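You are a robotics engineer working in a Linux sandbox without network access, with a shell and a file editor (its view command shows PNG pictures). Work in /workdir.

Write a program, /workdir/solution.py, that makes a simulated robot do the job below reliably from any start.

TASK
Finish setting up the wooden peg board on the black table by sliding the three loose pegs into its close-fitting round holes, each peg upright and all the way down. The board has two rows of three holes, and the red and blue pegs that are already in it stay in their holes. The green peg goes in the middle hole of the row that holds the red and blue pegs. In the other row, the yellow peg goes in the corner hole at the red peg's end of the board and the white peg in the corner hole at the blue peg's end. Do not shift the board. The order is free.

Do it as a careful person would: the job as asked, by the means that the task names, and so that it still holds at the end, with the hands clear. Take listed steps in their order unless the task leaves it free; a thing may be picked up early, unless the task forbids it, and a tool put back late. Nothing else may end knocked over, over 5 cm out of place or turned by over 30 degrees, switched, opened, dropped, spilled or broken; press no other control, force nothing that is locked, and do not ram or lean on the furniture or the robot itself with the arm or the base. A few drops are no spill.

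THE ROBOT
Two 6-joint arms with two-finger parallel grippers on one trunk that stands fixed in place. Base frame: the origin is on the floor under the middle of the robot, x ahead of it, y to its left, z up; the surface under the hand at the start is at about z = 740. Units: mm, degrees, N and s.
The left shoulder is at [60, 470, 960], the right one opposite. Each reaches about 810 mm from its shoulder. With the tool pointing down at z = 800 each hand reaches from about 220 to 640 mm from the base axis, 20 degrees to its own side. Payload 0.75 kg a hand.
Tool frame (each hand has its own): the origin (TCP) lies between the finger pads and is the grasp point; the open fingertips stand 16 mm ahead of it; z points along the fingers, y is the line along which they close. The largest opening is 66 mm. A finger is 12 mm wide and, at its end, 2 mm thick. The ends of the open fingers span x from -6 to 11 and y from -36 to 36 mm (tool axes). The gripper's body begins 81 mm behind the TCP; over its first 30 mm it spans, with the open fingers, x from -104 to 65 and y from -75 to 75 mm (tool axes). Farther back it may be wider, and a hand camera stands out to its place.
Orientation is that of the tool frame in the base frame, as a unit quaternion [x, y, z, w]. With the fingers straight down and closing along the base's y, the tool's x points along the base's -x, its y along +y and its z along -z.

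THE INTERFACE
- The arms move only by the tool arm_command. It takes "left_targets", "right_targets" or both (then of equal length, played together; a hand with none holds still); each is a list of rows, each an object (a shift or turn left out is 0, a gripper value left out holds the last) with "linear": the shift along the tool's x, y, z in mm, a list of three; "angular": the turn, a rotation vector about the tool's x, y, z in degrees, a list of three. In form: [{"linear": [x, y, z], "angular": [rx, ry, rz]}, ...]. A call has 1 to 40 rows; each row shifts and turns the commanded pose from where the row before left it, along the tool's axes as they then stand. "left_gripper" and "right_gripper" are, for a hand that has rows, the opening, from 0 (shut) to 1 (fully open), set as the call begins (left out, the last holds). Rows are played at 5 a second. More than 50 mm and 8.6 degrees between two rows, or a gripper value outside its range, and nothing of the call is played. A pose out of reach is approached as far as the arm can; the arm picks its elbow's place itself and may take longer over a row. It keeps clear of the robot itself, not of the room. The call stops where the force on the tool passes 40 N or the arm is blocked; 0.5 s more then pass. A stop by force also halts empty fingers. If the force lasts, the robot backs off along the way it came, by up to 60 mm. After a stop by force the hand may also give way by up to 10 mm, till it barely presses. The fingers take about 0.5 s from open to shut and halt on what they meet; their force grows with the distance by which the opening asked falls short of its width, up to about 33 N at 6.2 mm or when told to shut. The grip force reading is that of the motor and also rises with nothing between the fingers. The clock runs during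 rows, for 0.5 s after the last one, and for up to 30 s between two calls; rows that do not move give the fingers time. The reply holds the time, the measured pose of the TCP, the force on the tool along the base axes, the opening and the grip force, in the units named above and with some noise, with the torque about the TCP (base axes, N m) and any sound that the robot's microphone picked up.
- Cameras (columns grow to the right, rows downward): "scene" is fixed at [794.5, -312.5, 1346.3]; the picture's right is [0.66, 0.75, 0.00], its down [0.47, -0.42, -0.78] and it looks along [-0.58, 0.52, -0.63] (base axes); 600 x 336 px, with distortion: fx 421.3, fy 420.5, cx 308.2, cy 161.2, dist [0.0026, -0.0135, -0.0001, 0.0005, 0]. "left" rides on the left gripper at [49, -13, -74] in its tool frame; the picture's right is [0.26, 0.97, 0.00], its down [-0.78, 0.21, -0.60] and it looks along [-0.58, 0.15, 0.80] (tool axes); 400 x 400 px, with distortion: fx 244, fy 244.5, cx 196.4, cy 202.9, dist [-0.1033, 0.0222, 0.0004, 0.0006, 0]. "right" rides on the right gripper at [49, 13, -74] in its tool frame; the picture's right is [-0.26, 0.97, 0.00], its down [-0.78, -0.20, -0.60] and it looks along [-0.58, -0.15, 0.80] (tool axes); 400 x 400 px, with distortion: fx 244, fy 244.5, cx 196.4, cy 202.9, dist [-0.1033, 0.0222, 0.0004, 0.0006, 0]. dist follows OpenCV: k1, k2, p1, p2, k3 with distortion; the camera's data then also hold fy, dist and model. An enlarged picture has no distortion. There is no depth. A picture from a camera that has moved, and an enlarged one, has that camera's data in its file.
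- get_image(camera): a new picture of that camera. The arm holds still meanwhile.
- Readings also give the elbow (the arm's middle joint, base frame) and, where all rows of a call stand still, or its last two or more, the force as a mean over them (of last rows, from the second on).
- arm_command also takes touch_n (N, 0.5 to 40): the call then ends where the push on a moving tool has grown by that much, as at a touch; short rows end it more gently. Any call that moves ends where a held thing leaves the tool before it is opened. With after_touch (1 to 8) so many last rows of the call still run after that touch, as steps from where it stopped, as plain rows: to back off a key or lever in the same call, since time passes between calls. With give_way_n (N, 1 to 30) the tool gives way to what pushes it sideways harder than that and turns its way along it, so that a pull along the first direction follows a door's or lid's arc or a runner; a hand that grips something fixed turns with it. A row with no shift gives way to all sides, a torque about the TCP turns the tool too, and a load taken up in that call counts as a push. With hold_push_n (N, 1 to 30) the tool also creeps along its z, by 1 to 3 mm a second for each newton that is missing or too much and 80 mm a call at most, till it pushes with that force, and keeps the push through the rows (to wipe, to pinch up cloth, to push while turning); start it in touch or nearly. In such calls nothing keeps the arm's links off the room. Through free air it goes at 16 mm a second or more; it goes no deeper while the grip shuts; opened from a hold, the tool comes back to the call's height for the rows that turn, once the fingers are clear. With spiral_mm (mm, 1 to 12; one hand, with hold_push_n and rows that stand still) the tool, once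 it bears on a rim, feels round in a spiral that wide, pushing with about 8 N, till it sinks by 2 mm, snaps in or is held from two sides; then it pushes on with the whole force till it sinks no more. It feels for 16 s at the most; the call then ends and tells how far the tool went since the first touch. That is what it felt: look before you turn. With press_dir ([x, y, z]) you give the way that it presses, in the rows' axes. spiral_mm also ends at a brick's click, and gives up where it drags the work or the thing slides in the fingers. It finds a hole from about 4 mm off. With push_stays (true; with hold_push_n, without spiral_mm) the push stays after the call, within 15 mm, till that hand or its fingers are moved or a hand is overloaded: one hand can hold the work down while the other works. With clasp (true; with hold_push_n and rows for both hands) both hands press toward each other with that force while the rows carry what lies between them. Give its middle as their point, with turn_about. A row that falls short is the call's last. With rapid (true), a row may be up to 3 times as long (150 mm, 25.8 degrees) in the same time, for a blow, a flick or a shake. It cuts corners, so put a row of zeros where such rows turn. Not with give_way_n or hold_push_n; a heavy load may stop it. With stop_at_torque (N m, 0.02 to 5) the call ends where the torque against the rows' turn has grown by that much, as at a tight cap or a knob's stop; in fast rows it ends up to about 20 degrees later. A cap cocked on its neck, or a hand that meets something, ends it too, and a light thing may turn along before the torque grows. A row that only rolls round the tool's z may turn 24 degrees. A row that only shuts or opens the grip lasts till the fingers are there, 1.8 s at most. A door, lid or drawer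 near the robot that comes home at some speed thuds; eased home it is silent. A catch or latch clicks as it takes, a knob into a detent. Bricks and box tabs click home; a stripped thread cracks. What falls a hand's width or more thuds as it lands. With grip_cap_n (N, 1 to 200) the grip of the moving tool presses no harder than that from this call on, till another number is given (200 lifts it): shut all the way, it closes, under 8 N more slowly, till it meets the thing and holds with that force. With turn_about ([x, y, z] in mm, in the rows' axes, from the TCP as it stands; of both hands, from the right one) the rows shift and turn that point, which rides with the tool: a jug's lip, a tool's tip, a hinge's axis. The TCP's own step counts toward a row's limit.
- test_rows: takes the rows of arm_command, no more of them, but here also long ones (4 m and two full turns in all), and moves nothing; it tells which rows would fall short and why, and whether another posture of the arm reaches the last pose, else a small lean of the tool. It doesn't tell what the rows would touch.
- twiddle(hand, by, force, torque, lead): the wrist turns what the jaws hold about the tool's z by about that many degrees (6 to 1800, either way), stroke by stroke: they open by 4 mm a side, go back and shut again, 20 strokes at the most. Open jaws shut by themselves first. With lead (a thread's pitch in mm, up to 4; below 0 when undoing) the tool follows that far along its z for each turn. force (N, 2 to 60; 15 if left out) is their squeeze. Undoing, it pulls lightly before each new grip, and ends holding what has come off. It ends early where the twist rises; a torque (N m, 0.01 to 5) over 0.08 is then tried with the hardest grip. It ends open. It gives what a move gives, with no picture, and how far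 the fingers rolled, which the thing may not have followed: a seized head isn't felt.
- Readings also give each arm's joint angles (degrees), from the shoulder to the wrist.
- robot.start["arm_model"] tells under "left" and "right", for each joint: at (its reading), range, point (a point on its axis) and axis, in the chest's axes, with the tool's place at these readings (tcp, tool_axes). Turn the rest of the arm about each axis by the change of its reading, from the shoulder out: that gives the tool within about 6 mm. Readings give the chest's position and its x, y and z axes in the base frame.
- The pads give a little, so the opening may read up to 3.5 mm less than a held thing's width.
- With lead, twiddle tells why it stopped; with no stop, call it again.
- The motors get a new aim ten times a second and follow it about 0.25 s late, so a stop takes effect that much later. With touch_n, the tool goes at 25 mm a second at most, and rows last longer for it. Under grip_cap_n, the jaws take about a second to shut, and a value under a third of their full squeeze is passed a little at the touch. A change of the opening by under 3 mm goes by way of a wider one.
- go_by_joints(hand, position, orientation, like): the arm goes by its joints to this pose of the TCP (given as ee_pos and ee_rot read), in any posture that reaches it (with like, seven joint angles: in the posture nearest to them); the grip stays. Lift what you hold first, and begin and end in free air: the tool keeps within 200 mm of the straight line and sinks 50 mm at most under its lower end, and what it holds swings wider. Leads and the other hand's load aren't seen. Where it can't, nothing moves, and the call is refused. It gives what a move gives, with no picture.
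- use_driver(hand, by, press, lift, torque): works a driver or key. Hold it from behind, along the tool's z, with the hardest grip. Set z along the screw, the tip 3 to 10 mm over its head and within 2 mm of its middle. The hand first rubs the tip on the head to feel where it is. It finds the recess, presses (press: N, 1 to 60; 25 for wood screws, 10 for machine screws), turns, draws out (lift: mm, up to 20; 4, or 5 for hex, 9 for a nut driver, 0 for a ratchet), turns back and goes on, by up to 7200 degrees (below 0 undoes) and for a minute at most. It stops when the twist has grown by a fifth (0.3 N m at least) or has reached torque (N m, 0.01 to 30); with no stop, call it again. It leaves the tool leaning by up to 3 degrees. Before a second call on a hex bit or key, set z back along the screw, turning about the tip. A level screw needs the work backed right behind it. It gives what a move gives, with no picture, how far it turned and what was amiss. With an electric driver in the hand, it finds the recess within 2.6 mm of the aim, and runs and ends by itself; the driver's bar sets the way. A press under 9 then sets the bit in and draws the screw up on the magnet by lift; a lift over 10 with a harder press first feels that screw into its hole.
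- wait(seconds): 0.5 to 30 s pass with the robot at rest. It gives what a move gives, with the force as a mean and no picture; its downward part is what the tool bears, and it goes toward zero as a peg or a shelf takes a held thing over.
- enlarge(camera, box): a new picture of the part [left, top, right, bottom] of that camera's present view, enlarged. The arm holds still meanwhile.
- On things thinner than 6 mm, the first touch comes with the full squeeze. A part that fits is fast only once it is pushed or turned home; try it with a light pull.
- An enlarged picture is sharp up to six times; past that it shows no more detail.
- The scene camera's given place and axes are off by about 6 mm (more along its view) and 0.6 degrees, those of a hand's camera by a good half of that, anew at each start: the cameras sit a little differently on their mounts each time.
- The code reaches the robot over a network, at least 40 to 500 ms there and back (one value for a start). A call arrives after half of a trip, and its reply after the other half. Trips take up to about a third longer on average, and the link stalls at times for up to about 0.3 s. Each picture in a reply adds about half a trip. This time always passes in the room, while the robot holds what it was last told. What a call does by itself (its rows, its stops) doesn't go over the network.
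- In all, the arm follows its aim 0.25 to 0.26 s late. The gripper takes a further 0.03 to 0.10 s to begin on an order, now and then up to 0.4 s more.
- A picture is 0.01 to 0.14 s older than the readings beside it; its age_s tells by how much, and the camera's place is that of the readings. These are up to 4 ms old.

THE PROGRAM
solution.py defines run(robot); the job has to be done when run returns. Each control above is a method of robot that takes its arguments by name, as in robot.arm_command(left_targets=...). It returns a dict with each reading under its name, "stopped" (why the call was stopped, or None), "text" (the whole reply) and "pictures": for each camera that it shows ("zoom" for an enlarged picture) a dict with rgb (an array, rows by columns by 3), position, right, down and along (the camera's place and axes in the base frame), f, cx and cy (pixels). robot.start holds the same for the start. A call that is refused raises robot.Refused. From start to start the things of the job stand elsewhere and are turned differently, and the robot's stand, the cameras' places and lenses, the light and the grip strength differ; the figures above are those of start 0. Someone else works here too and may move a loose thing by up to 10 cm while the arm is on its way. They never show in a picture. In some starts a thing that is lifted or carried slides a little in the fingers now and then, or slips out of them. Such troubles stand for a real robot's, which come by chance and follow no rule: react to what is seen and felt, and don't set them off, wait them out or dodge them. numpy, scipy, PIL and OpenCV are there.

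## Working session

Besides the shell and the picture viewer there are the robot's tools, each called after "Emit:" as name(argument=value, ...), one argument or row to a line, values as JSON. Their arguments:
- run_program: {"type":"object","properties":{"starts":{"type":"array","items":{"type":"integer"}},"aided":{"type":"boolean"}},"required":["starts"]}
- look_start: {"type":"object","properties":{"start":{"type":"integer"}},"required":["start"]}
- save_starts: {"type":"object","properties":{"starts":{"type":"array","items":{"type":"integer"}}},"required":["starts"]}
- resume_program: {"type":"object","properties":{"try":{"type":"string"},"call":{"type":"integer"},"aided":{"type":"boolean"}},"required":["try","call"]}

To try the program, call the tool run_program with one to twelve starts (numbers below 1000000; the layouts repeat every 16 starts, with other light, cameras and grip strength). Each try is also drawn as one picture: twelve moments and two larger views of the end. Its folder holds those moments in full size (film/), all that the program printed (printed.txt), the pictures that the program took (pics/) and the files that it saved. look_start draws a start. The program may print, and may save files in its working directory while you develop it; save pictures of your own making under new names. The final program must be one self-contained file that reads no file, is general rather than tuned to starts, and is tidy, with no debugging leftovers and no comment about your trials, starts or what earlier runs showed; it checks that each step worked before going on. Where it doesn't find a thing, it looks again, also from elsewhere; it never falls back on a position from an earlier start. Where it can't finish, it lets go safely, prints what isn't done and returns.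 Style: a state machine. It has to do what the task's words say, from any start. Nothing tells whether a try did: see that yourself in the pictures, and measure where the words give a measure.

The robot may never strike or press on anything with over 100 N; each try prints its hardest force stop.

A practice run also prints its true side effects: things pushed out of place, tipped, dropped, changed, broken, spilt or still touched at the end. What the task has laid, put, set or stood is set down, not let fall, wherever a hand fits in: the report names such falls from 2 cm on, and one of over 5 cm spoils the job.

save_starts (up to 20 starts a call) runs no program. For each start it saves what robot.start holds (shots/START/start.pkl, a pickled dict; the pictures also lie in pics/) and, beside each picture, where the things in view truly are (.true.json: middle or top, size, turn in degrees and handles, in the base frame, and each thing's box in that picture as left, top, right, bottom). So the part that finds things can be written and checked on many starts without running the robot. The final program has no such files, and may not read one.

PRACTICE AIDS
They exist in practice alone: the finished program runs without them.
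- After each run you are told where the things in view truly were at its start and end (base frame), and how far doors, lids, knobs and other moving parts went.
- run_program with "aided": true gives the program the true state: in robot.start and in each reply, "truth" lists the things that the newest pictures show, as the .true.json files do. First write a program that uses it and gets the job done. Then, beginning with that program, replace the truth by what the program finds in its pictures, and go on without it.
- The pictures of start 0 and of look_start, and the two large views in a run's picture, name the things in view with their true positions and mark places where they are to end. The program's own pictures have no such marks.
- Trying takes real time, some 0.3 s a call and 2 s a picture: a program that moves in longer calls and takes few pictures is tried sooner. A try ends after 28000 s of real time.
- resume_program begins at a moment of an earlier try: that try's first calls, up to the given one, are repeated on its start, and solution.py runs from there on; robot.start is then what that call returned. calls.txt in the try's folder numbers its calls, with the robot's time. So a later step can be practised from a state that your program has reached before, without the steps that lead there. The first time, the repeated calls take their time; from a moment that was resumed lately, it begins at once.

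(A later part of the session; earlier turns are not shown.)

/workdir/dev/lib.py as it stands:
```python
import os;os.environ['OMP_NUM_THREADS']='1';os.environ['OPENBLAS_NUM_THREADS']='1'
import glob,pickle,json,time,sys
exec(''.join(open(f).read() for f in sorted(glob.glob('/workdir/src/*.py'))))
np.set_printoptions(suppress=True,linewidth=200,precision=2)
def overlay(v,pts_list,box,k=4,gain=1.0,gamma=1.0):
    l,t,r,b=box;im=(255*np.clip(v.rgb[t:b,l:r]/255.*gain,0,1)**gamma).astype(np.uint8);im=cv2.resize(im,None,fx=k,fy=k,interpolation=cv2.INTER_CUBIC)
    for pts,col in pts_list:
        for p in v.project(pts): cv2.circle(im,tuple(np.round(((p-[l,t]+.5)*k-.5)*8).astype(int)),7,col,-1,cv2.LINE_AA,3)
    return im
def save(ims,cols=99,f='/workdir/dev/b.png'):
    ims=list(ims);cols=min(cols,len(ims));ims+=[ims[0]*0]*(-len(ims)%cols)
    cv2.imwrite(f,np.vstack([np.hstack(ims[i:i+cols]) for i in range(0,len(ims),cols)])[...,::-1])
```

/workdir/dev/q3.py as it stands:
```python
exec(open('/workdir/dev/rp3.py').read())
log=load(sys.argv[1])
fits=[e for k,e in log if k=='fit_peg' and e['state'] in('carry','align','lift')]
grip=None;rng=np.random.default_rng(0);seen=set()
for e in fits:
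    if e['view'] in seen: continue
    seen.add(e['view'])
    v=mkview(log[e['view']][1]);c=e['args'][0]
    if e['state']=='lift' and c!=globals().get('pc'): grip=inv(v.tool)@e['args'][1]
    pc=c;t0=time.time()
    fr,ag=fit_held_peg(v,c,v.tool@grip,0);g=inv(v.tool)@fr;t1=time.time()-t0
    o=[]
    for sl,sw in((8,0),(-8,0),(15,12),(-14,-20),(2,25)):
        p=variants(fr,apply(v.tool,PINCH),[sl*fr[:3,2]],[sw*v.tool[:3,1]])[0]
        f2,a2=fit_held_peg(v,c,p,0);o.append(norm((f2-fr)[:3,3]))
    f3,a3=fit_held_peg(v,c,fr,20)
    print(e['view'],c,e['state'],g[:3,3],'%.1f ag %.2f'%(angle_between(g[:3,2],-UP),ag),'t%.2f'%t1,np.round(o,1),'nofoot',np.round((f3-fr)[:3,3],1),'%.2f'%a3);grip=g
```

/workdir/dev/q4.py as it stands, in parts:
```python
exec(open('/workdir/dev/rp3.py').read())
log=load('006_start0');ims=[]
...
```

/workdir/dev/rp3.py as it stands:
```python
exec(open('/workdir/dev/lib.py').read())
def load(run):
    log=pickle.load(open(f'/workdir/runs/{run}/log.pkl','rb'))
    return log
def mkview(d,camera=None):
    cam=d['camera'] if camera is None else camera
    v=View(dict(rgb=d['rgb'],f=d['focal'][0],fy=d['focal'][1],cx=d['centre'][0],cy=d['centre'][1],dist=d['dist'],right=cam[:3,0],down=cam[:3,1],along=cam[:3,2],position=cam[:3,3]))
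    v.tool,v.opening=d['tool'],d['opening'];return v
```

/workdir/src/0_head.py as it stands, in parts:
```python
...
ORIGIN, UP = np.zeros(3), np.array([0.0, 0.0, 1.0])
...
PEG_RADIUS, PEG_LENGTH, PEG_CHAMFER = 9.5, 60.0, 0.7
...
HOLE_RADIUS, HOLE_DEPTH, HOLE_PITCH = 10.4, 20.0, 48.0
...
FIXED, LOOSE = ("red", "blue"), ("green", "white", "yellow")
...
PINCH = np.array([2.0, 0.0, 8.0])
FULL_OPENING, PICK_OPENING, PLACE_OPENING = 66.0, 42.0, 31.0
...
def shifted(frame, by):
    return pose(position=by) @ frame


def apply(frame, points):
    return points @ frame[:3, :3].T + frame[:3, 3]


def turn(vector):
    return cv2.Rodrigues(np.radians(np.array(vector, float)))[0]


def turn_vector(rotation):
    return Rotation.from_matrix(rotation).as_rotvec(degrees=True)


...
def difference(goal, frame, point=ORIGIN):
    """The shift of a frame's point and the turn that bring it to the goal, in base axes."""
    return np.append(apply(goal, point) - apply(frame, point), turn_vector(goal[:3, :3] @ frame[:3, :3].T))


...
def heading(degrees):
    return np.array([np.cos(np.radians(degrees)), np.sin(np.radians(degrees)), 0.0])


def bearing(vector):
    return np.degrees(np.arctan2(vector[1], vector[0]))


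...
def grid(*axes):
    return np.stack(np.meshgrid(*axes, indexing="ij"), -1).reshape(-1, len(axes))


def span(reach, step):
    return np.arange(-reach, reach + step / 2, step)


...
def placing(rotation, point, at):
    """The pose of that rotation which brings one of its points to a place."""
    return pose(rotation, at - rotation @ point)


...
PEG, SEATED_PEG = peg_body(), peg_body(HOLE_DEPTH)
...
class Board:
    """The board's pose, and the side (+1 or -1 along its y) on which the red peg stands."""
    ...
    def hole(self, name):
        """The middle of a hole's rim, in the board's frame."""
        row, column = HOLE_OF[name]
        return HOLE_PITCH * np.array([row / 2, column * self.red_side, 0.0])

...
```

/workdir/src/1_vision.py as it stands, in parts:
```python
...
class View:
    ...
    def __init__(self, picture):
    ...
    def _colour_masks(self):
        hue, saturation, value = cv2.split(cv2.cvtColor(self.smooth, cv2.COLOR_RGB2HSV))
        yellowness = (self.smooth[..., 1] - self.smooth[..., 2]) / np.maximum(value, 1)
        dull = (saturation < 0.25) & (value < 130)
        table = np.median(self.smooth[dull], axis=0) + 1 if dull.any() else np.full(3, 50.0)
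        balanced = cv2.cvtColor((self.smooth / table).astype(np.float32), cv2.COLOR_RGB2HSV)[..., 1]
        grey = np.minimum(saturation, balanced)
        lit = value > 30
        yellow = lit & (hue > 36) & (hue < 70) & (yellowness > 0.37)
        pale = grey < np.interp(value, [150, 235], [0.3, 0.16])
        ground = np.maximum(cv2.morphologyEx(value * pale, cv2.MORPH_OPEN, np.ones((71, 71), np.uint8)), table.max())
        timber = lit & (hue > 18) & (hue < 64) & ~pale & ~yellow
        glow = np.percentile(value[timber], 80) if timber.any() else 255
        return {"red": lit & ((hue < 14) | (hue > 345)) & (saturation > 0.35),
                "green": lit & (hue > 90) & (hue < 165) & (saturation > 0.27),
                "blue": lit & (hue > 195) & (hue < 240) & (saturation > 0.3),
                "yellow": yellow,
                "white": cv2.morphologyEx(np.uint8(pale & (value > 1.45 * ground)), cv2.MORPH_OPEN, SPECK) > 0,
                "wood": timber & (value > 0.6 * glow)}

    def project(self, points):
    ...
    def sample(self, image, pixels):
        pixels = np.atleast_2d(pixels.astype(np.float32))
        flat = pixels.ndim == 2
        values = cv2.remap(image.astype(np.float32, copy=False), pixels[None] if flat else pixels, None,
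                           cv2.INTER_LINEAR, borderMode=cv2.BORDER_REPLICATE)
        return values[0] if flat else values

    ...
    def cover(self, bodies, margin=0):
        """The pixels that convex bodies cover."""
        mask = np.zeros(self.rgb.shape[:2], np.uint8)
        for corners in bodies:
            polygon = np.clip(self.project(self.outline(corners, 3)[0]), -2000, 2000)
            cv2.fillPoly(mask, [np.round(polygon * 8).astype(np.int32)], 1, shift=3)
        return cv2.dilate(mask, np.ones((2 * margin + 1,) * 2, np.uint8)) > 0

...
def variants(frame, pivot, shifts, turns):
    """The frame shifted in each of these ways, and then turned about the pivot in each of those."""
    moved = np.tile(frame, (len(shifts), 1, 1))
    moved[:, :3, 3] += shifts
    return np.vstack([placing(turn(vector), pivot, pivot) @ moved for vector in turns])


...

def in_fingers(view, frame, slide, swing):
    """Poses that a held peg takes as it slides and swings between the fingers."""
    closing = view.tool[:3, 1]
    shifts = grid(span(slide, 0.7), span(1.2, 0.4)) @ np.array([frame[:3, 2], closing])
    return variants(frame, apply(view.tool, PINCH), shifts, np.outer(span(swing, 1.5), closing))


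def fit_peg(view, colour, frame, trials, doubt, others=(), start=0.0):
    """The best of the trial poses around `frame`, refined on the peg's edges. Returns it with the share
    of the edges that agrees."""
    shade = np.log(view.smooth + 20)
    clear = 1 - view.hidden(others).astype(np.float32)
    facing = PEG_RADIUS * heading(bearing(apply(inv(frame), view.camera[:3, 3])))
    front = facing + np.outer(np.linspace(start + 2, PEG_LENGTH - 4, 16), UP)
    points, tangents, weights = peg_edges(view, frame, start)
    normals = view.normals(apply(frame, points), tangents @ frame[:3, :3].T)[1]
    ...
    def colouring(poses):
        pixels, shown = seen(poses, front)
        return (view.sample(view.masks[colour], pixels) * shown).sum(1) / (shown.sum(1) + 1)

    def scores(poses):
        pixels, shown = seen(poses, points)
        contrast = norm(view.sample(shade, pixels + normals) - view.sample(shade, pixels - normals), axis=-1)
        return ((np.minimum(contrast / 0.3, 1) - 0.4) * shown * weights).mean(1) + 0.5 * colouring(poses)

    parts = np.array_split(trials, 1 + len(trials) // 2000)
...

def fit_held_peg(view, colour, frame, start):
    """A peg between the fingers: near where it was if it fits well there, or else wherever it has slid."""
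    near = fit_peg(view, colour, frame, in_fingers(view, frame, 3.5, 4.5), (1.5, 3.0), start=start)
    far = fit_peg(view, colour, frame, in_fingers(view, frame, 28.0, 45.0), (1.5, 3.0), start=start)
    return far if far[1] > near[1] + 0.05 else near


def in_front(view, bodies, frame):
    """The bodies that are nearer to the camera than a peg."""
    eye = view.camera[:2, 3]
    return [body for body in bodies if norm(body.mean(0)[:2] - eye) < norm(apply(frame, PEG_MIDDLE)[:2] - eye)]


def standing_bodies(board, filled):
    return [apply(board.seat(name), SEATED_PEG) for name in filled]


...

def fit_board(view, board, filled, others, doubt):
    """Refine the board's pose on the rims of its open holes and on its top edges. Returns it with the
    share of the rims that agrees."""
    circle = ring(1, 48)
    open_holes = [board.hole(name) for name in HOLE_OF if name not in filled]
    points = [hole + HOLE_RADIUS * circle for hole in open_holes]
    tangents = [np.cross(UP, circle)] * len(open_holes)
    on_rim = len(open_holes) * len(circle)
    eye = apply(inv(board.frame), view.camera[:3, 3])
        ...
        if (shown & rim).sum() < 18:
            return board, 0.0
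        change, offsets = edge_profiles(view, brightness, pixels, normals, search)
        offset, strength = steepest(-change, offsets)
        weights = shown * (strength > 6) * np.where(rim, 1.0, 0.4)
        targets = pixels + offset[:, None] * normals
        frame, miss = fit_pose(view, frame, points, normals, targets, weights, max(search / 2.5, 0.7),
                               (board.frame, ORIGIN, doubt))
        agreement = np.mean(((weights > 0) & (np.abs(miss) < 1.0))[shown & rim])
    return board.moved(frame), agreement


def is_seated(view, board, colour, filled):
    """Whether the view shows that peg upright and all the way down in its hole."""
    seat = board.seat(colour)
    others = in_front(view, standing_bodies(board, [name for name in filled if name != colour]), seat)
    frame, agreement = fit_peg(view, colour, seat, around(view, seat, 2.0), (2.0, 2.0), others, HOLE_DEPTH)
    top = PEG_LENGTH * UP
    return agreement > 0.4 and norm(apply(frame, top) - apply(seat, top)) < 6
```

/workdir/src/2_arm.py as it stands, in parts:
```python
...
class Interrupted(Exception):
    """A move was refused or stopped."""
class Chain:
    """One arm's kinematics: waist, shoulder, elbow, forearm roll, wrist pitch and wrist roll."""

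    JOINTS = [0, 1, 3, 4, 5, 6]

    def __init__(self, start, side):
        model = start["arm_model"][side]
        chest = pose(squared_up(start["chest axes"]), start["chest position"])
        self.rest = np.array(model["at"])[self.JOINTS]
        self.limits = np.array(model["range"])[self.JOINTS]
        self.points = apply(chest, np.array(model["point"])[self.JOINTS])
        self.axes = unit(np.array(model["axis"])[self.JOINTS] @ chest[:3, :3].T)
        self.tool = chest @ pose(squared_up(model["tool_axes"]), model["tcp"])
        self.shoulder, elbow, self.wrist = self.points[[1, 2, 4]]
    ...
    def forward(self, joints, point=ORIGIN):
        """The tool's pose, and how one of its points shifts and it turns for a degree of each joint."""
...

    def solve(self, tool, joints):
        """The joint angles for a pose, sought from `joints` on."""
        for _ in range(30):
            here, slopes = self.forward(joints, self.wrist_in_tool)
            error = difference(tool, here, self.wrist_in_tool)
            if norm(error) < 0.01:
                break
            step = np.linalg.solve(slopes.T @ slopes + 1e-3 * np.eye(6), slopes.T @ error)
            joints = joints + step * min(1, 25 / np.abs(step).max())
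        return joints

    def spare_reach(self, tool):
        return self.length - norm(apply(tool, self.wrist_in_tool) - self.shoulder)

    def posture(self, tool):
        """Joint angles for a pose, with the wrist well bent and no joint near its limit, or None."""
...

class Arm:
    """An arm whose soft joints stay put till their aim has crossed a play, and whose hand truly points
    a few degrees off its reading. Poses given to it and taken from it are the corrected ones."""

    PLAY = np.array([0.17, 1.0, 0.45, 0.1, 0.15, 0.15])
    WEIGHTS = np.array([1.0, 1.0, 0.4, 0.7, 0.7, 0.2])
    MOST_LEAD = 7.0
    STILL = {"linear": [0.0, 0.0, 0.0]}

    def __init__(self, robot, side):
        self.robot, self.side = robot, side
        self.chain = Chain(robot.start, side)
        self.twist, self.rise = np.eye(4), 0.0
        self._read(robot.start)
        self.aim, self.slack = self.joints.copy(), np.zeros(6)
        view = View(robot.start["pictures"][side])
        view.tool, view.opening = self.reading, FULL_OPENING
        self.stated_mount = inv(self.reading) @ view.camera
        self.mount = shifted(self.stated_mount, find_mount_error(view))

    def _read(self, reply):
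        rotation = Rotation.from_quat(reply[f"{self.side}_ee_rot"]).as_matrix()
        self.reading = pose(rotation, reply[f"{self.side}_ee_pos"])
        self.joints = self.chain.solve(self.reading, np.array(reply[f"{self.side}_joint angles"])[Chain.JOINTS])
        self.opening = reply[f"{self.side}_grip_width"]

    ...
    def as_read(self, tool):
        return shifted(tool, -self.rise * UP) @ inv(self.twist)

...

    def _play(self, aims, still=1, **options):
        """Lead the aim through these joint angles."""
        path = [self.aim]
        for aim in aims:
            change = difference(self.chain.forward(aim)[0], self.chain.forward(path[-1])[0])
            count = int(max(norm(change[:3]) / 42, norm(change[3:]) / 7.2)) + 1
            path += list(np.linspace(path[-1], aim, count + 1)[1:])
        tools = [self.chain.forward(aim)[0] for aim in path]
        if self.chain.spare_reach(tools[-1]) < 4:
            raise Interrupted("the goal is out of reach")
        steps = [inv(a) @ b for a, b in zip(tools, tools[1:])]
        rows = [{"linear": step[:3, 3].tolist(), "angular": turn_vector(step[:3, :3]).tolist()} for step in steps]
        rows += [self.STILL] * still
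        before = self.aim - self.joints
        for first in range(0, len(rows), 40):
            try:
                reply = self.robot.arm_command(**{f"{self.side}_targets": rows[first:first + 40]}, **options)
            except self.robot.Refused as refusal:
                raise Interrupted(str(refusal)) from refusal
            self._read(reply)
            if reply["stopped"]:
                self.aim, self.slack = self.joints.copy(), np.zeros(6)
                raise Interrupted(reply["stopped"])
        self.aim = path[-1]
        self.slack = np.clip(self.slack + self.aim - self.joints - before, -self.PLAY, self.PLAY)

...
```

```bash
cd /workdir; python3 - <<'E'
s=open('src/2_arm.py').read()
a=s.index('    def solve(');b=s.index('    def spare_reach')
s=s[:a]+'''    def solve(self, tool, joints, point=None, free=1):
        """The joint angles for a pose, sought from `joints` on. Where only some joints are free, the
        place of the point counts for more than the turn."""
        point = self.wrist_in_tool if point is None else point
        for _ in range(30):
            here, slopes = self.forward(joints, point)
            slopes, error = self.WEIGHTS[:, None] * slopes * free, self.WEIGHTS * difference(tool, here, point)
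            step = np.linalg.solve(slopes.T @ slopes + 1e-3 * np.eye(6), slopes.T @ error)
            joints = joints + step * 25 / max(np.abs(step).max(), 25)
            if norm(step) < 0.003:
                break
        return joints

'''+s[b:]
s=s.replace('''    JOINTS = [0, 1, 3, 4, 5, 6]
''','''    JOINTS = [0, 1, 3, 4, 5, 6]
    WEIGHTS = np.array([1.0, 1.0, 1.0, 0.5, 0.5, 0.5])
''')
a=s.index('class Arm:');b=s.index('    def __init__(self, robot, side):')
s=s[:a]+'''class Arm:
    """An arm whose soft joints stick and trail their aim, and whose hand truly points a few degrees off
    its reading. Poses given to it and taken from it are the corrected ones."""

    TRAIL = np.array([0.2, 1.45, 0.35, 0.15, 0.2, 0.3])
    SAG = np.array([0.0, -0.3, 0.0, 0.0, 0.0, 0.0])
    LEAST_STEP = np.array([0.12, 0.35, 0.4, 0.0, 0.0, 0.5])
    SHOULDER, WRIST = np.array([0, 1, 0, 0, 0, 0]), np.array([0, 0, 0, 1, 1, 0])
    SHAKE = np.outer([1.5, -1.3, 1.1, -0.9, 0.75, -0.6, 0.5, -0.4, 0.3, -0.2, 0], [0, 0, 0, 0.7, 1, 0])
    STILL = {"linear": [0.0, 0.0, 0.0]}

'''+s[b:]
s=s.replace("        self.aim, self.slack = self.joints.copy(), np.zeros(6)\n        view","        self.aim, self.bias = self.joints, np.zeros(6)\n        view")
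s=s.replace('''self.chain.solve(self.reading, np.array(reply[f"{self.side}_joint angles"])[Chain.JOINTS])''','''np.array(reply[f"{self.side}_joint angles"])[Chain.JOINTS]''')
a=s.index('    def _play(')
s=s[:a]+'''    def _play(self, aims, still=0, **options):
        """Lead the aim through these joint angles."""
        path = [self.aim]
        for aim in aims:
            aim = aim + self.SAG + self.bias
            change = difference(self.chain.forward(aim)[0], self.chain.forward(path[-1])[0])
            count = int(max(norm(change[:3]) / 42, norm(change[3:]) / 7.2)) + 1
            path += list(np.linspace(path[-1], aim, count + 1)[1:])
        tools = [self.chain.forward(aim)[0] for aim in path]
        if self.chain.spare_reach(tools[-1]) < 3:
            raise Interrupted("the goal is out of reach")
        steps = [inv(a) @ b for a, b in zip(tools, tools[1:])]
        rows = [{"linear": step[:3, 3].tolist(), "angular": turn_vector(step[:3, :3]).tolist()} for step in steps]
        rows += [self.STILL] * still
        for first in range(0, len(rows), 40):
            try:
                reply = self.robot.arm_command(**{f"{self.side}_targets": rows[first:first + 40]}, **options)
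            except self.robot.Refused as refusal:
                raise Interrupted(str(refusal)) from refusal
            self._read(reply)
            if reply["stopped"]:
                self.aim, self.bias = self.chain.solve(self.reading, self.joints), np.zeros(6)
                raise Interrupted(reply["stopped"])
            self.aim = path[min(first + 40, len(steps))]

    def _follow(self, path, press=0.0):
        """Take the joints along a path, each aimed ahead by its trail while it moves, and leave them at ease."""
        trails = self.TRAIL * np.clip(np.diff([self.joints, *path], axis=0) / 0.03, -1, 1)
        last = path[-1] + trails[-1] + press * self.SHOULDER
        self._play([self.joints + 0.7 * trails[0], *(path + trails), last, last, path[-1]])

    def _modelled(self, goal):
        """The present pose and a goal, both as the kinematic model has them."""
        here = self.chain.forward(self.joints)[0]
        return here, here @ inv(self.reading) @ self.as_read(goal)

    def set_opening(self, width):
        self._play([], still=4, **{f"{self.side}_gripper": min(width / FULL_OPENING, 1.0)})

    def travel(self, goal, point=ORIGIN, stride=25.0):
        """Bring a point of the tool straight to its place in the goal, at about `stride` mm a row."""
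        here, goal = self._modelled(goal)
        if self.chain.spare_reach(goal) < 6:
            raise Interrupted("the goal is out of reach")
        last = self.chain.posture(goal)
        last = self.chain.solve(goal, self.joints) if last is None else last
        start, end = apply(here, point), apply(goal, point)
        swing = max(norm(difference(goal, here)[3:]), np.abs(last - self.joints).max())
        count = int(max(norm(end - start) / stride, swing / 4.5)) + 1
        shares = np.sin(np.arange(1, count + 1) / count * np.pi / 2) ** 2
        betweens = self.joints + np.outer(shares, last - self.joints)
        poses = [placing(self.chain.forward(between)[0][:3, :3], point, start + share * (end - start))
                 for share, between in zip(shares, betweens)]
        path = np.array([self.chain.solve(tool, between) for tool, between in zip(poses, betweens)])
        free = np.abs(path - self.joints).max(0) >= self.LEAST_STEP
        self._follow(np.array([self.chain.solve(tool, np.where(free, joints, self.joints), point, free)
                               for tool, joints in zip(poses, path)]))

    def trim(self, goal, point):
        """Shift a point sideways by the wrist alone, which a fading shake keeps from sticking."""
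        slopes = self.chain.forward(self.joints, point)[1][:2] * self.WRIST
        step = np.linalg.lstsq(slopes, difference(goal, self.tool, point)[:2], rcond=0.05)[0]
        wanted = self.joints + np.clip(step, -3, 3)
        self._play(wanted + self.SHAKE)
        self.bias = np.clip(self.bias + 0.4 * self.WRIST * (wanted - self.joints), -1.5, 1.5)

    def settle(self, goal, point=ORIGIN, across=1.0, height=3.0):
        """Correct the pose till the point is that near to its place. Tells whether it is."""
        for _ in range(8):
            error = difference(goal, self.tool, point)
            if norm(error[:2]) > max(across, 6) or abs(error[2]) > height or norm(error[3:]) > 3:
                self.travel(goal, point, stride=8)
                miss = self.chain.solve(self._modelled(goal)[1], self.joints) - self.joints
                self.bias = np.clip(self.bias + 0.5 * (miss - np.clip(miss, -0.5, 0.5)), -1.5, 1.5)
            elif norm(error[:2]) > across:
                self.trim(goal, point)
            else:
                return True
        return False

    def slide(self, rise, point, press=0.0):
        """Move a point straight up or down at a steady pace, by shoulder and wrist alone, and end with
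        `press` degrees more aim for the shoulder. Returns how far it rose."""
        here, before = self.chain.forward(self.joints)[0], apply(self.tool, point)[2]
        heights = np.linspace(0, rise, int(abs(rise) / 5.5) + 2)[1:]
        self._follow(np.array([self.chain.solve(shifted(here, height * UP), self.joints, point, self.SHOULDER + self.WRIST)
                               for height in heights]), press)
        return apply(self.tool, point)[2] - before
'''
open('src/2_arm.py','w').write(s)

s=open('src/1_vision.py').read()
a=s.index('def fit_held_peg');b=s.index('def in_front(')
s=s[:a]+s[b:]
a=s.index('def in_fingers');b=s.index('def fit_peg(')
s=s[:a]+'''def in_fingers(view, frame):
    """Poses that a held peg takes as it slides and swings between the fingers."""
    closing = view.tool[:3, 1]
    shifts = grid(span(24, 0.8), span(1.2, 0.6)) @ np.array([frame[:3, 2], closing])
    return variants(frame, apply(view.tool, PINCH), shifts, np.outer(span(42, 1.75), closing))


'''+s[b:]
s=s.replace('''        return ((np.minimum(contrast / 0.3, 1) - 0.4) * shown * weights).mean(1) + 0.5 * colouring(poses)
''','''        edges = ((np.minimum(contrast / 0.3, 1) - 0.4) * shown * weights).mean(1)
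        return edges + 0.5 * colouring(poses) - 0.002 * norm(poses[:, :3, 3] - frame[:3, 3], axis=1)
''')
open('src/1_vision.py','w').write(s)
E
sed -i 's/fit_held_peg(v,c,\([a-z@.]*\),\([0-9]*\))/fit_peg(v,c,\1,in_fingers(v,\1),(1.5,3.),(),\2)/' dev/q3.py; python3 dev/q3.py 006_start0
```

```text
56 green lift [18.56 -0.83 46.04] 23.7 ag 0.93 t0.85 [0.2 0.2 0.2 0.2 0.2] nofoot [-0.4  0.2  0.1] 0.90
62 green carry [18.67 -0.71 45.74] 23.3 ag 0.93 t0.56 [0.1 0.1 0.1 0.1 0. ] nofoot [-0.2  0.2  0. ] 0.82
67 green carry [18.72 -0.66 45.63] 23.2 ag 0.93 t0.56 [0. 0. 0. 0. 0.] nofoot [-0.9 -1.7 -0.1] 0.97
73 green carry [18.32 -0.75 45.81] 22.7 ag 0.85 t0.61 [0.  0.  0.1 0.  0.8] nofoot [-0.7 -2.1 -0.1] 0.96
87 green align [18.64 -0.68 45.77] 23.3 ag 0.73 t0.58 [0.1 0.1 0.2 0.2 0.5] nofoot [-0.6 -1.6 -0.1] 0.88
101 green align [18.67 -0.77 45.98] 24.0 ag 0.76 t0.65 [0.5 0.5 0.6 0.6 0.5] nofoot [-0.7 -1.2 -0.1] 0.96
115 green align [18.96 -0.78 46.36] 25.7 ag 0.82 t0.56 [0.2 0.2 0.2 0.3 0.3] nofoot [ 0.2  0.3 -0.2] 0.89
129 green align [18.74 -0.82 46.72] 25.9 ag 0.86 t0.61 [0.1 0.1 0.1 0.1 0.1] nofoot [-0.3 -0.4  0.1] 0.96
195 white lift [12.06 -0.5  49.13] 13.6 ag 0.97 t0.57 [0.1 0.1 0.1 0.2 0. ] nofoot [-0.3 -0.2 -0. ] 0.91
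201 white carry [11.92 -0.48 49.19] 13.5 ag 0.85 t0.60 [0.2 0.2 0.2 0.2 0.1] nofoot [ 0.1 -0.2 -0.1] 0.86
206 white carry [11.94 -0.69 49.55] 14.1 ag 0.96 t0.76 [0.2 0.2 0.2 0.2 0.3] nofoot [ 0.4  0.1 -0.1] 0.81
211 white align [11.89 -0.68 49.92] 14.4 ag 0.79 t0.63 [0.2 0.2 0.3 0.2 0.4] nofoot [ 0.2  0.5 -0.1] 0.87
226 white align [11.88 -0.68 49.91] 14.2 ag 0.92 t0.63 [0.1 0.1 0.  0.1 0.1] nofoot [ 0.5  0.3 -0.1] 0.93
241 white align [11.9  -0.66 49.7 ] 14.0 ag 0.96 t0.56 [0.1 0.1 0.1 0.1 0. ] nofoot [ 0.6  0.5 -0.2] 0.94
255 white align [11.91 -0.65 49.55] 13.8 ag 0.96 t0.56 [0.1 0.1 0.  0.1 0. ] nofoot [ 0.6  0.4 -0.2] 0.87
265 white align [11.87 -0.67 49.51] 13.9 ag 0.95 t0.84 [0.  0.  0.  0.  0.1] nofoot [ 0.4  0.2 -0.1] 0.85
277 white align [11.92 -0.52 49.53] 13.8 ag 0.89 t0.58 [0.  0.  0.1 0.1 0. ] nofoot [ 0.6  0.4 -0.3] 0.94
350 yellow lift [ 8.02  0.09 48.69] 9.1 ag 0.95 t0.58 [0.3 0.3 0.2 0.2 0.4] nofoot [-0.1  0.  -0.1] 0.88
355 yellow carry [ 7.76  0.02 48.84] 8.8 ag 0.77 t0.72 [0.2 0.2 0.3 0.  0.1] nofoot [ 0.5 -0.8  0.2] 0.89
360 yellow carry [ 7.73 -0.05 49.4 ] 9.5 ag 0.69 t0.62 [0.3 0.3 0.3 0.2 0.3] nofoot [-0.  -0.2 -0.1] 0.81
374 yellow align [ 7.78 -0.   49.3 ] 9.4 ag 0.85 t0.82 [0.1 0.1 0.1 0.2 0.1] nofoot [ 0.2 -0.4  0. ] 0.85
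382 yellow align [ 7.79 -0.   49.33] 9.5 ag 0.80 t0.78 [0.  0.  0.1 0.1 0.2] nofoot [ 0.2 -0.4 -0. ] 0.80
392 yellow align [ 7.71  0.32 49.79] 10.0 ag 0.91 t0.79 [0.4 0.4 0.4 0.5 0.4] nofoot [ 1.7 -1.1  0.1] 0.79
406 yellow align [ 7.68  0.35 49.96] 10.3 ag 0.94 t0.59 [0.1 0.1 0.1 0.1 0. ] nofoot [ 2.2 -1.   0.1] 0.89
413 yellow align [ 7.62  0.37 50.15] 10.4 ag 0.92 t0.72 [0.  0.  0.1 0.  0. ] nofoot [ 0.3  0.3 -0.1] 0.86
419 yellow align [ 7.61  0.32 50.46] 10.7 ag 0.93 t0.60 [0.  0.  0.1 0.1 0.1] nofoot [ 0.1 -0.1 -0.1] 0.89
```

```bash
cd /workdir; cat > dev/q5.py <<'E'
exec(open('/workdir/dev/rp3.py').read())
ims=[]
for run_ in sys.argv[1:]:
  log=load(run_)
  for e in [e for k,e in log if k=='fit_board' and e['state']=='inspect']:
    v=mkview(log[e['view']][1],e['camera']);b=Board(*e['res'][0][1:]);filled=e['args'][1];o=''
    for colour in LOOSE:
        seat=b.seat(colour)
        others=in_front(v,standing_bodies(b,[n for n in filled if n!=colour]),seat)
        trials=variants(seat,ORIGIN,grid(span(1.2,.6),span(1.2,.6),np.arange(-2,22))@seat[:3,:3].T,[ORIGIN])
        fr,ag=fit_peg(v,colour,seat,trials,(.7,1.),others,HOLE_DEPTH)
        body=[apply(fr,SEATED_PEG)];shape=v.cover(body);spill=(v.masks[colour]&v.cover(body,12)&~v.cover(body,2)).sum()/shape.sum()
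        if ag>0:o+=f' | {colour} ag {ag:.2f} {(inv(seat)@fr)[:3,3].round(1)} spill {spill:.2f} fill {(v.masks[colour]&shape).sum()/shape.sum():.2f}'
    print(e['view'],o)
    c=v.project(b.frame[:3,3]).astype(int);ims.append(overlay(v,[],(c[0]-100,c[1]-100,c[0]+100,c[1]+100),2))
save(ims[-8:],4)
E
python3 dev/q5.py 006_start0
```

```text
7 
18 
153  | green ag 0.74 [ 0.5 -0.3  0.4] spill 0.00 fill 0.65
299  | green ag 0.73 [ 0.5 -1.1  2.3] spill 0.00 fill 0.61 | white ag 0.39 [1.5 0.  5.1] spill 0.28 fill 0.95
310  | green ag 0.24 [-1.2 -0.4  1.7] spill 0.00 fill 0.53 | white ag 0.16 [1.7 1.5 2.9] spill 0.28 fill 0.49
439  | green ag 0.20 [-1.8  0.3  2.6] spill 0.00 fill 0.50 | white ag 0.08 [ 1.1  0.6 18. ] spill 0.19 fill 0.38
447  | green ag 0.13 [-0.6 -0.3  0.6] spill 0.00 fill 0.49 | white ag 0.03 [ 1.3 -0.5 17. ] spill 0.23 fill 0.37
455  | green ag 0.09 [-0.5 -0.9 -0.2] spill 0.00 fill 0.51 | white ag 0.13 [ 1.2 -1.2 19. ] spill 0.13 fill 0.35
463  | green ag 0.12 [-1.8  0.3  2.5] spill 0.00 fill 0.49 | white ag 0.04 [ 0.9 -1.3 19. ] spill 0.12 fill 0.34
471  | green ag 0.06 [-1.3 -0.2  1.5] spill 0.00 fill 0.49 | white ag 0.04 [ 1.4 -1.1 18. ] spill 0.11 fill 0.35
479  | green ag 0.13 [-1.8  0.3  2.5] spill 0.00 fill 0.48 | white ag 0.04 [ 1.3 -1.2 18. ] spill 0.11 fill 0.34
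487  | green ag 0.09 [-1.8  0.3  2.5] spill 0.00 fill 0.51 | white ag 0.04 [ 1.1 -0.6 19. ] spill 0.12 fill 0.36
495  | green ag 0.11 [-1.3 -0.4  1.6] spill 0.00 fill 0.48 | white ag 0.08 [ 1.3  0.  21. ] spill 0.16 fill 0.36
503  | green ag 0.15 [-1.1 -0.1  1.6] spill 0.00 fill 0.50 | white ag 0.13 [ 1.4 -1.1 21. ] spill 0.18 fill 0.33
511  | green ag 0.10 [-0.3 -0.7 -0.2] spill 0.00 fill 0.48 | white ag 0.04 [ 1.1 -1.2 19. ] spill 0.12 fill 0.34
```

View /workdir/dev/b.png

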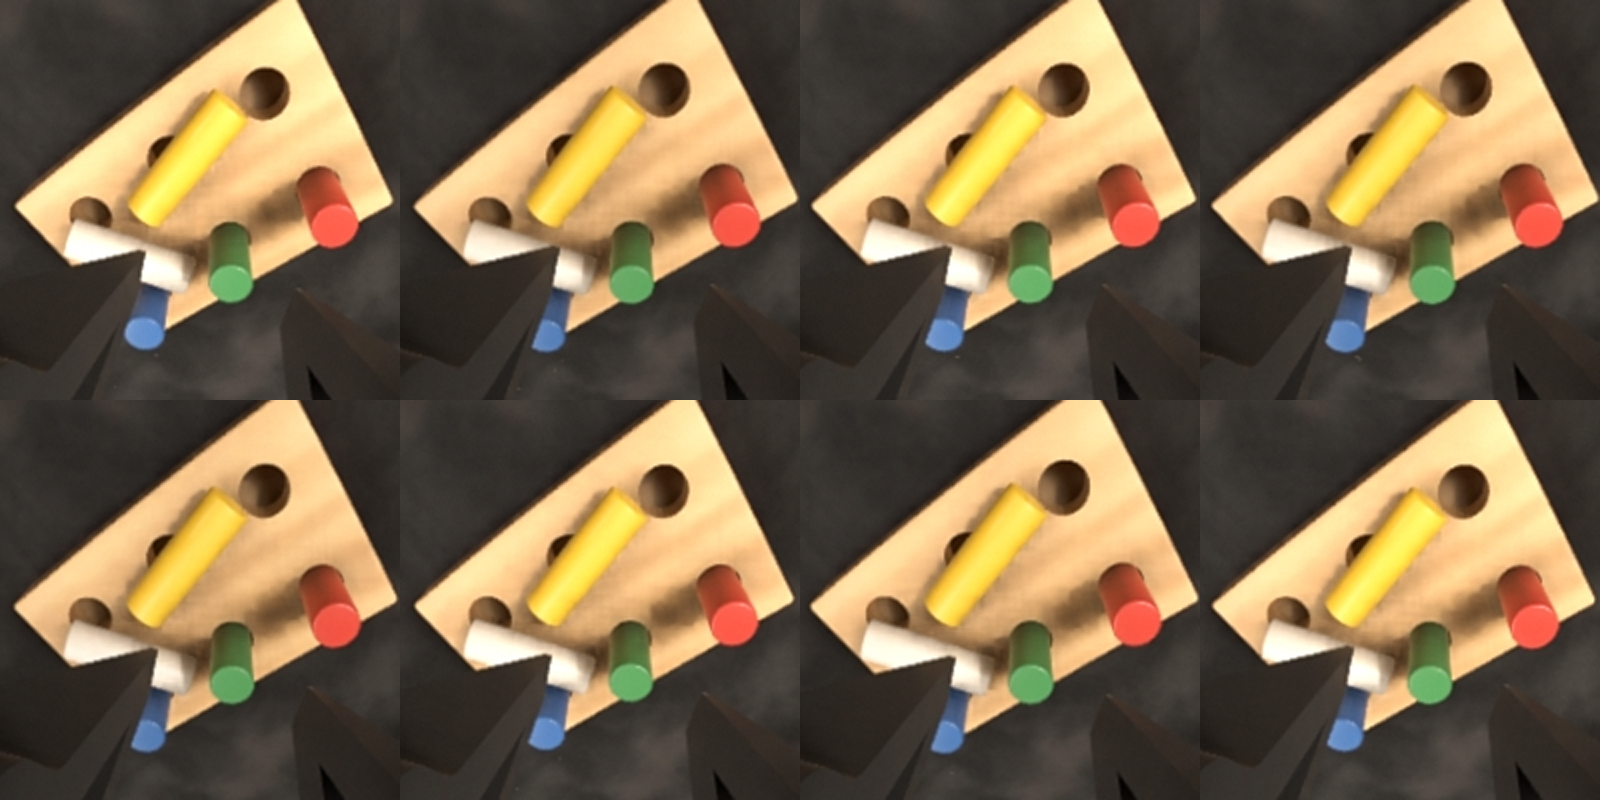

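```bash
cd /workdir; cat > dev/q6.py <<'E'
exec(open('/workdir/dev/rp3.py').read())
log=load('006_start0')
for e in [e for k,e in log if k=='fit_board' and e['state']=='inspect' and e['view'] in(153,310,455)]:
    v=mkview(log[e['view']][1],e['camera']);b=Board(*e['res'][0][1:])
    for c in ('green','red','blue'):
        seat=b.seat(c);f=PEG_RADIUS*heading(bearing(apply(inv(seat),v.camera[:3,3])))+np.outer(np.linspace(22,58,8),UP)
        hsv=cv2.cvtColor(v.sample(v.smooth,v.project(apply(seat,f)))[None],cv2.COLOR_RGB2HSV)[0]
        print(e['view'],c,' '.join('%3.0f/%.2f/%3.0f'%tuple(x) for x in hsv))
E
python3 dev/q6.py; cat dev/t_scene.py
```

```text
153 green  75/0.48/ 57  91/0.46/ 66  93/0.47/ 73  93/0.45/ 81  96/0.45/ 88  98/0.45/ 93 101/0.46/ 95 109/0.44/105
153 red  12/0.78/ 88   9/0.78/106   9/0.78/122   9/0.77/131   8/0.77/139   9/0.77/146   8/0.78/150   7/0.77/156
153 blue 355/0.11/ 63 237/0.18/ 74 234/0.21/ 84 229/0.25/ 92 226/0.28/ 97 224/0.31/101 222/0.36/104 220/0.45/110
310 green  54/0.53/ 67  76/0.47/ 72  80/0.47/ 81  83/0.48/ 90  86/0.48/ 98  89/0.48/103  92/0.48/107 101/0.47/116
310 red  21/0.76/ 98  15/0.75/109  14/0.74/123  14/0.75/131  13/0.74/138  12/0.74/143  11/0.76/146   9/0.78/160
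310 blue 263/0.09/ 71 225/0.26/ 73 225/0.30/ 77 224/0.31/ 87 221/0.37/ 97 219/0.41/107 219/0.41/118 217/0.46/131
455 green  56/0.51/ 73  70/0.45/ 76  74/0.47/ 84  79/0.47/ 96  83/0.47/103  86/0.48/111  89/0.49/114 101/0.47/131
455 red  19/0.74/106  15/0.72/120  14/0.72/135  14/0.73/146  14/0.74/154  13/0.75/161  12/0.76/166   9/0.75/192
455 blue  60/0.04/255  50/0.10/254  11/0.05/144 222/0.40/ 85 219/0.42/109 219/0.43/122 219/0.45/132 217/0.48/153
exec(open('/workdir/dev/lib.py').read())
for s in sorted(int(x.split('/')[-1]) for x in glob.glob('/workdir/shots/*')):
    d=pickle.load(open(f'/workdir/shots/{s}/start.pkl','rb'));t0=time.time()
    th=json.load(open(f'/workdir/shots/{s}/pics/000_scene.true.json'))['things']
    pegs=np.array([t['centre'] for t in th if t['name']=='wooden peg']);B=np.array([t['centre'] for t in th if t['name']=='peg board'][0])
    v=View(d['pictures']['scene']);L=Layout();b=L.board=find_board(v,FIXED)
    if b is None: print(s,'NO BOARD');continue
    e=b.frame[:2,3]-B[:2];out=f'{s:2d} m{match_board(v,b,FIXED,reach=4)[1]:.2f}';bad=0
    for c in LOOSE:
        f=L.candidates(v,c)
        if not f: out+=f' | {c} NONE';bad=1;continue
        m=middle(f[0]);ee=norm(pegs[:,:2]-m[:2]+e,axis=1).min()
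        iou=max(x[0] for x in find_pegs(v,c) if norm(middle(x[1])-m)<20)
        far=sum(norm(middle(x)-m)>60 for x in f)
        out+=f' | {c[0]} {iou:.2f} e{ee:.0f} {"up" if stands(f[0]) else "LY"} o{far}'
        bad|=ee>12 or not stands(f[0]) or far>0 or iou<.7
    if bad:print(out)
```

```bash
cd /workdir; sed -n 151,185p runs/006_start0/trace.txt | cut -c1-130; python3 - <<'E'
s=open('src/1_vision.py').read()
s=s.replace("(hue < 14) | (hue > 345)","(hue < 16) | (hue > 345)").replace("(hue > 90) & (hue < 165)","(hue > 70) & (hue < 165)")
s=s.replace('''        agreement = np.mean(((weights > 0) & (np.abs(miss) < 1.0))[shown & rim])
''','''        agreement = np.mean(((weights > 0) & (np.abs(miss) < 1.0))[shown & rim])
''')
a=s.index('def is_seated')
s=s[:a]+'''def sits_in(view, board, hole, colour, filled):
    """Whether the view shows that peg upright and all the way down in that hole."""
    seat = board.seat(hole)
    if not (view.masks[colour] & view.cover([apply(seat, SEATED_PEG)])).any():
        return False
    others = in_front(view, standing_bodies(board, [name for name in filled if name != hole]), seat)
    shifts = grid(span(1.2, 0.6), span(1.2, 0.6), np.arange(-2, HOLE_DEPTH + 2))
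    frame, agreement = fit_peg(view, colour, seat, variants(seat, ORIGIN, shifts, [ORIGIN]), (0.7, 1.0), others, HOLE_DEPTH)
    body = [apply(frame, SEATED_PEG)]
    spill = (view.masks[colour] & view.cover(body, 12) & ~view.cover(body, 2)).sum() / view.cover(body).sum()
    return agreement > 0.45 and abs((frame - seat)[2, 3]) < 4.5 and spill < 0.25
'''
open('src/1_vision.py','w').write(s)
E
python3 dev/q5.py 006_start0 | cut -c1-120; python3 dev/t_scene.py
```

```text
[343]     fit_peg v350 yellow [448.  178.3 787.2] d[-0.1  0.3 -0.1] ax[-0.5  0.3] ag 0.96
[343]     fit_board v350 [422.2  46.3 765.7] n[0.7 0.9] yaw -0.1 ag 1.00
[343] carry yellow left tcp [447.2 178.4 839.1] w 17.3 grip [ 8.   0.1 48.6] 9.0
[348]     fit_peg v355 yellow [415.7 116.7 787.3] d[ 0.2 -0.3 -0.2] ax[-0.7  0.2] ag 0.80
[348]     fit_board v355 [423.3  48.  767.2] n[-0.  -0.1] yaw -0.1 ag 0.90
[348] carry yellow left tcp [414.8 117.4 834.8] w 17.3 grip [ 7.7  0.  48.8] 8.8
[353]     fit_peg v360 yellow [402.5  94.1 784.8] d[-0.  -0.1 -0.6] ax[ 0.3 -0.4] ag 0.78
[353]     fit_board v360 [423.2  48.5 766.3] n[-0.1 -0.1] yaw -0.1 ag 1.00
[353] carry yellow left tcp [402.6  94.5 834.3] w 17.3 grip [ 7.8 -0.1 49.4] 9.5
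[353] align yellow left tcp [402.6  94.5 834.3] w 17.3 grip [ 7.8 -0.1 49.4] 9.5
[367]     fit_peg v374 yellow [400.9  97.4 773. ] d[ 0.   0.1 -0.1] ax[ 0.1 -1.2] ag 0.89
[367]     fit_board v374 [423.   48.4 766.5] n[-0.  0.] yaw -0.0 ag 1.00
[375]     fit_peg v382 yellow [406.   93.7 745.3] d[  6.3  -2.9 -27. ] ax[-4.4  1.6] ag 0.69
[375]     fit_board v382 [423.   48.4 766. ] n[ 0. -0.] yaw -0.0 ag 0.00
[375]     fit_board v382 [421.5  50.9 763. ] n[ 0. -0.] yaw -0.0 ag 0.00
[383]     fit_peg v392 yellow [400.5  95.8 755.2] d[  1.2  -0.6 -17.7] ax[-2.9  1.3] ag 0.54
[383]     fit_board v392 [423.7  49.3 765.7] n[-0.1 -0.1] yaw -0.2 ag 1.00
[398]     fit_peg v406 yellow [397.7  99.5 771.4] d[-0.4  1.6 -0.3] ax[ 0.6 -1.8] ag 0.57
[398]     fit_board v406 [424.1  49.7 765.5] n[-0.1 -0.1] yaw -0.0 ag 1.00
[404]     fit_peg v413 yellow [403.1  94.6 778.2] d[ 2.7 -3.4  7.2] ax[-2.   3.4] ag 0.46
[404]     fit_board v413 [423.9  49.7 765.7] n[-0.1 -0.1] yaw 0.3 ag 1.00
[408]     fit_peg v419 yellow [398.4  98.2 764. ] d[-1.   0.8 -8.1] ax[-0.3 -0.1] ag 0.64
[408]     fit_board v419 [423.7  49.6 766.2] n[-0.1 -0.1] yaw 0.2 ag 1.00
[408] insert yellow left tcp [405.2  93.6 859.6] w 17.3 grip [ 3.5  4.1 96. ] 5.0
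[408]     foot-mouth [-1.2  0.8 -2.2] tilt [-0.3  0. ]
[418] release yellow left tcp [404.9  94.1 833.5] w 17.3 grip [ 3.5  4.1 96. ] 5.0
[418]     foot-mouth [ -1.8   1.9 -28.2] tilt [-0.1 -0.3]
[418]     fit_peg v429 yellow [399.5  98.  740.5] d[ 1.6 -1.5  2.7] ax[0.1 0.5] ag 0.63
[418]     seated: peg-seat [ 0.1  0.6 -5.5] F [7.9, -6.7, 3.1]
[427] inspect yellow left tcp [401.9  98.  878.2] w 31.8 grip [ 3.5  4.1 96. ] 5.0
[428]     fit_board v439 [423.8  49.  767.5] n[ 0.1 -0.4] yaw 0.4 ag 0.51
[428] survey yellow left tcp [401.2  74.6 917.3] w 31.8 grip [ 3.5  4.1 96. ] 5.0
[434]     find_board v443 [423.8  49.8 766. ]
[434] inspect yellow left tcp [ 330.7  452.  1005.3] w 31.8 grip [ 3.5  4.1 96. ] 5.0
[441]     fit_board v447 [423.9  49.  767.4] n[ 0.1 -0.4] yaw 0.5 ag 0.50
7 
18 
153  | green ag 0.73 [ 0.6 -0.1 -0.3] spill 0.00 fill 0.82
299  | green ag 0.78 [ 0.5 -1.   1.5] spill 0.00 fill 0.79 | white ag 0.39 [1.5 0.  5.1] spill 0.28 fill 0.95
310  | green ag 0.77 [-0.5 -0.8  0.7] spill 0.00 fill 0.77 | white ag 0.16 [1.7 1.5 2.9] spill 0.28 fill 0.49
439  | green ag 0.83 [-1.3 -0.   1.7] spill 0.00 fill 0.73 | white ag 0.08 [ 1.1  0.6 18. ] spill 0.19 fill 0.38
447  | green ag 0.83 [-0.6 -0.3  0.6] spill 0.00 fill 0.72 | white ag 0.03 [ 1.3 -0.5 17. ] spill 0.23 fill 0.37
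455  | green ag 0.83 [-1.4 -0.4  1.6] spill 0.00 fill 0.74 | white ag 0.13 [ 1.2 -1.2 19. ] spill 0.13 fill 0.35
463  | green ag 0.80 [-0.4 -0.8 -0.3] spill 0.00 fill 0.73 | white ag 0.04 [ 0.9 -1.3 19. ] spill 0.12 fill 0.34
471  | green ag 0.80 [ 0.7 -1.5 -2.2] spill 0.00 fill 0.73 | white ag 0.04 [ 1.4 -1.1 18. ] spill 0.11 fill 0.35
479  | green ag 0.85 [ 0.  -0.8 -0.4] spill 0.00 fill 0.73 | white ag 0.04 [ 1.3 -1.2 18. ] spill 0.11 fill 0.34
487  | green ag 0.80 [-0.4 -0.7 -0.2] spill 0.00 fill 0.75 | white ag 0.04 [ 1.1 -0.6 19. ] spill 0.12 fill 0.36
495  | green ag 0.83 [-1.3 -0.4  1.6] spill 0.00 fill 0.72 | white ag 0.08 [ 1.3  0.  21. ] spill 0.16 fill 0.36
503  | green ag 0.82 [-0.6 -0.4  0.6] spill 0.00 fill 0.72 | white ag 0.13 [ 1.4 -1.1 21. ] spill 0.18 fill 0.33
511  | green ag 0.85 [ 0.8 -1.4 -2.1] spill 0.00 fill 0.75 | white ag 0.04 [ 1.1 -1.2 19. ] spill 0.12 fill 0.34
 1 m0.88 | g 0.91 e3 up o0 | w 0.67 e6 up o0 | y 0.91 e3 up o0
 3 m0.88 | g 0.88 e3 up o0 | w 0.92 e3 up o12 | y 0.90 e2 up o7
 7 m0.88 | g 0.96 e6 up o0 | w 0.75 e7 up o1 | y 0.80 e6 up o0
 8 m0.87 | g 0.87 e6 up o0 | w 0.90 e5 up o5 | y 0.87 e6 up o0
10 m0.89 | g 0.89 e3 up o0 | w 0.91 e4 up o13 | y 0.83 e4 up o0
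11 m0.88 | g 0.94 e1 up o0 | w 0.90 e3 up o5 | y 0.84 e7 up o0
12 m0.89 | g 0.77 e2 up o0 | white NONE | y 0.89 e1 up o0
15 m0.87 | g 0.91 e3 up o0 | w 0.75 e5 up o6 | y 0.95 e1 up o0
16 m0.89 | g 0.92 e2 up o0 | w 0.91 e4 up o5 | y 0.89 e5 up o0
19 m0.86 | g 0.70 e10 up o0 | w 0.83 e9 up o9 | y 0.94 e1 up o0
21 m0.88 | g 0.93 e1 up o0 | w 0.84 e2 up o17 | y 0.88 e2 up o0
23 m0.88 | g 0.91 e1 up o0 | w 0.72 e7 up o2 | y 0.91 e3 up o0
24 m0.87 | g 0.95 e6 up o0 | w 0.80 e12 up o0 | y 0.91 e1 up o0
28 m0.88 | g 0.93 e1 up o0 | w 0.84 e4 up o10 | y 0.94 e2 up o0
29 m0.87 | g 0.88 e3 up o0 | w 0.92 e4 up o6 | y 0.88 e2 up o0
31 m0.88 | g 0.91 e3 up o0 | w 0.72 e5 up o5 | y 0.88 e1 up o0
32 m0.87 | g 0.84 e3 up o0 | w 0.94 e3 up o6 | y 0.74 e5 up o0
33 m0.88 | g 0.83 e5 up o0 | w 0.90 e5 up o3 | y 0.95 e1 up o0
35 m0.88 | g 0.83 e9 up o0 | w 0.92 e1 up o9 | y 0.85 e4 up o0
```

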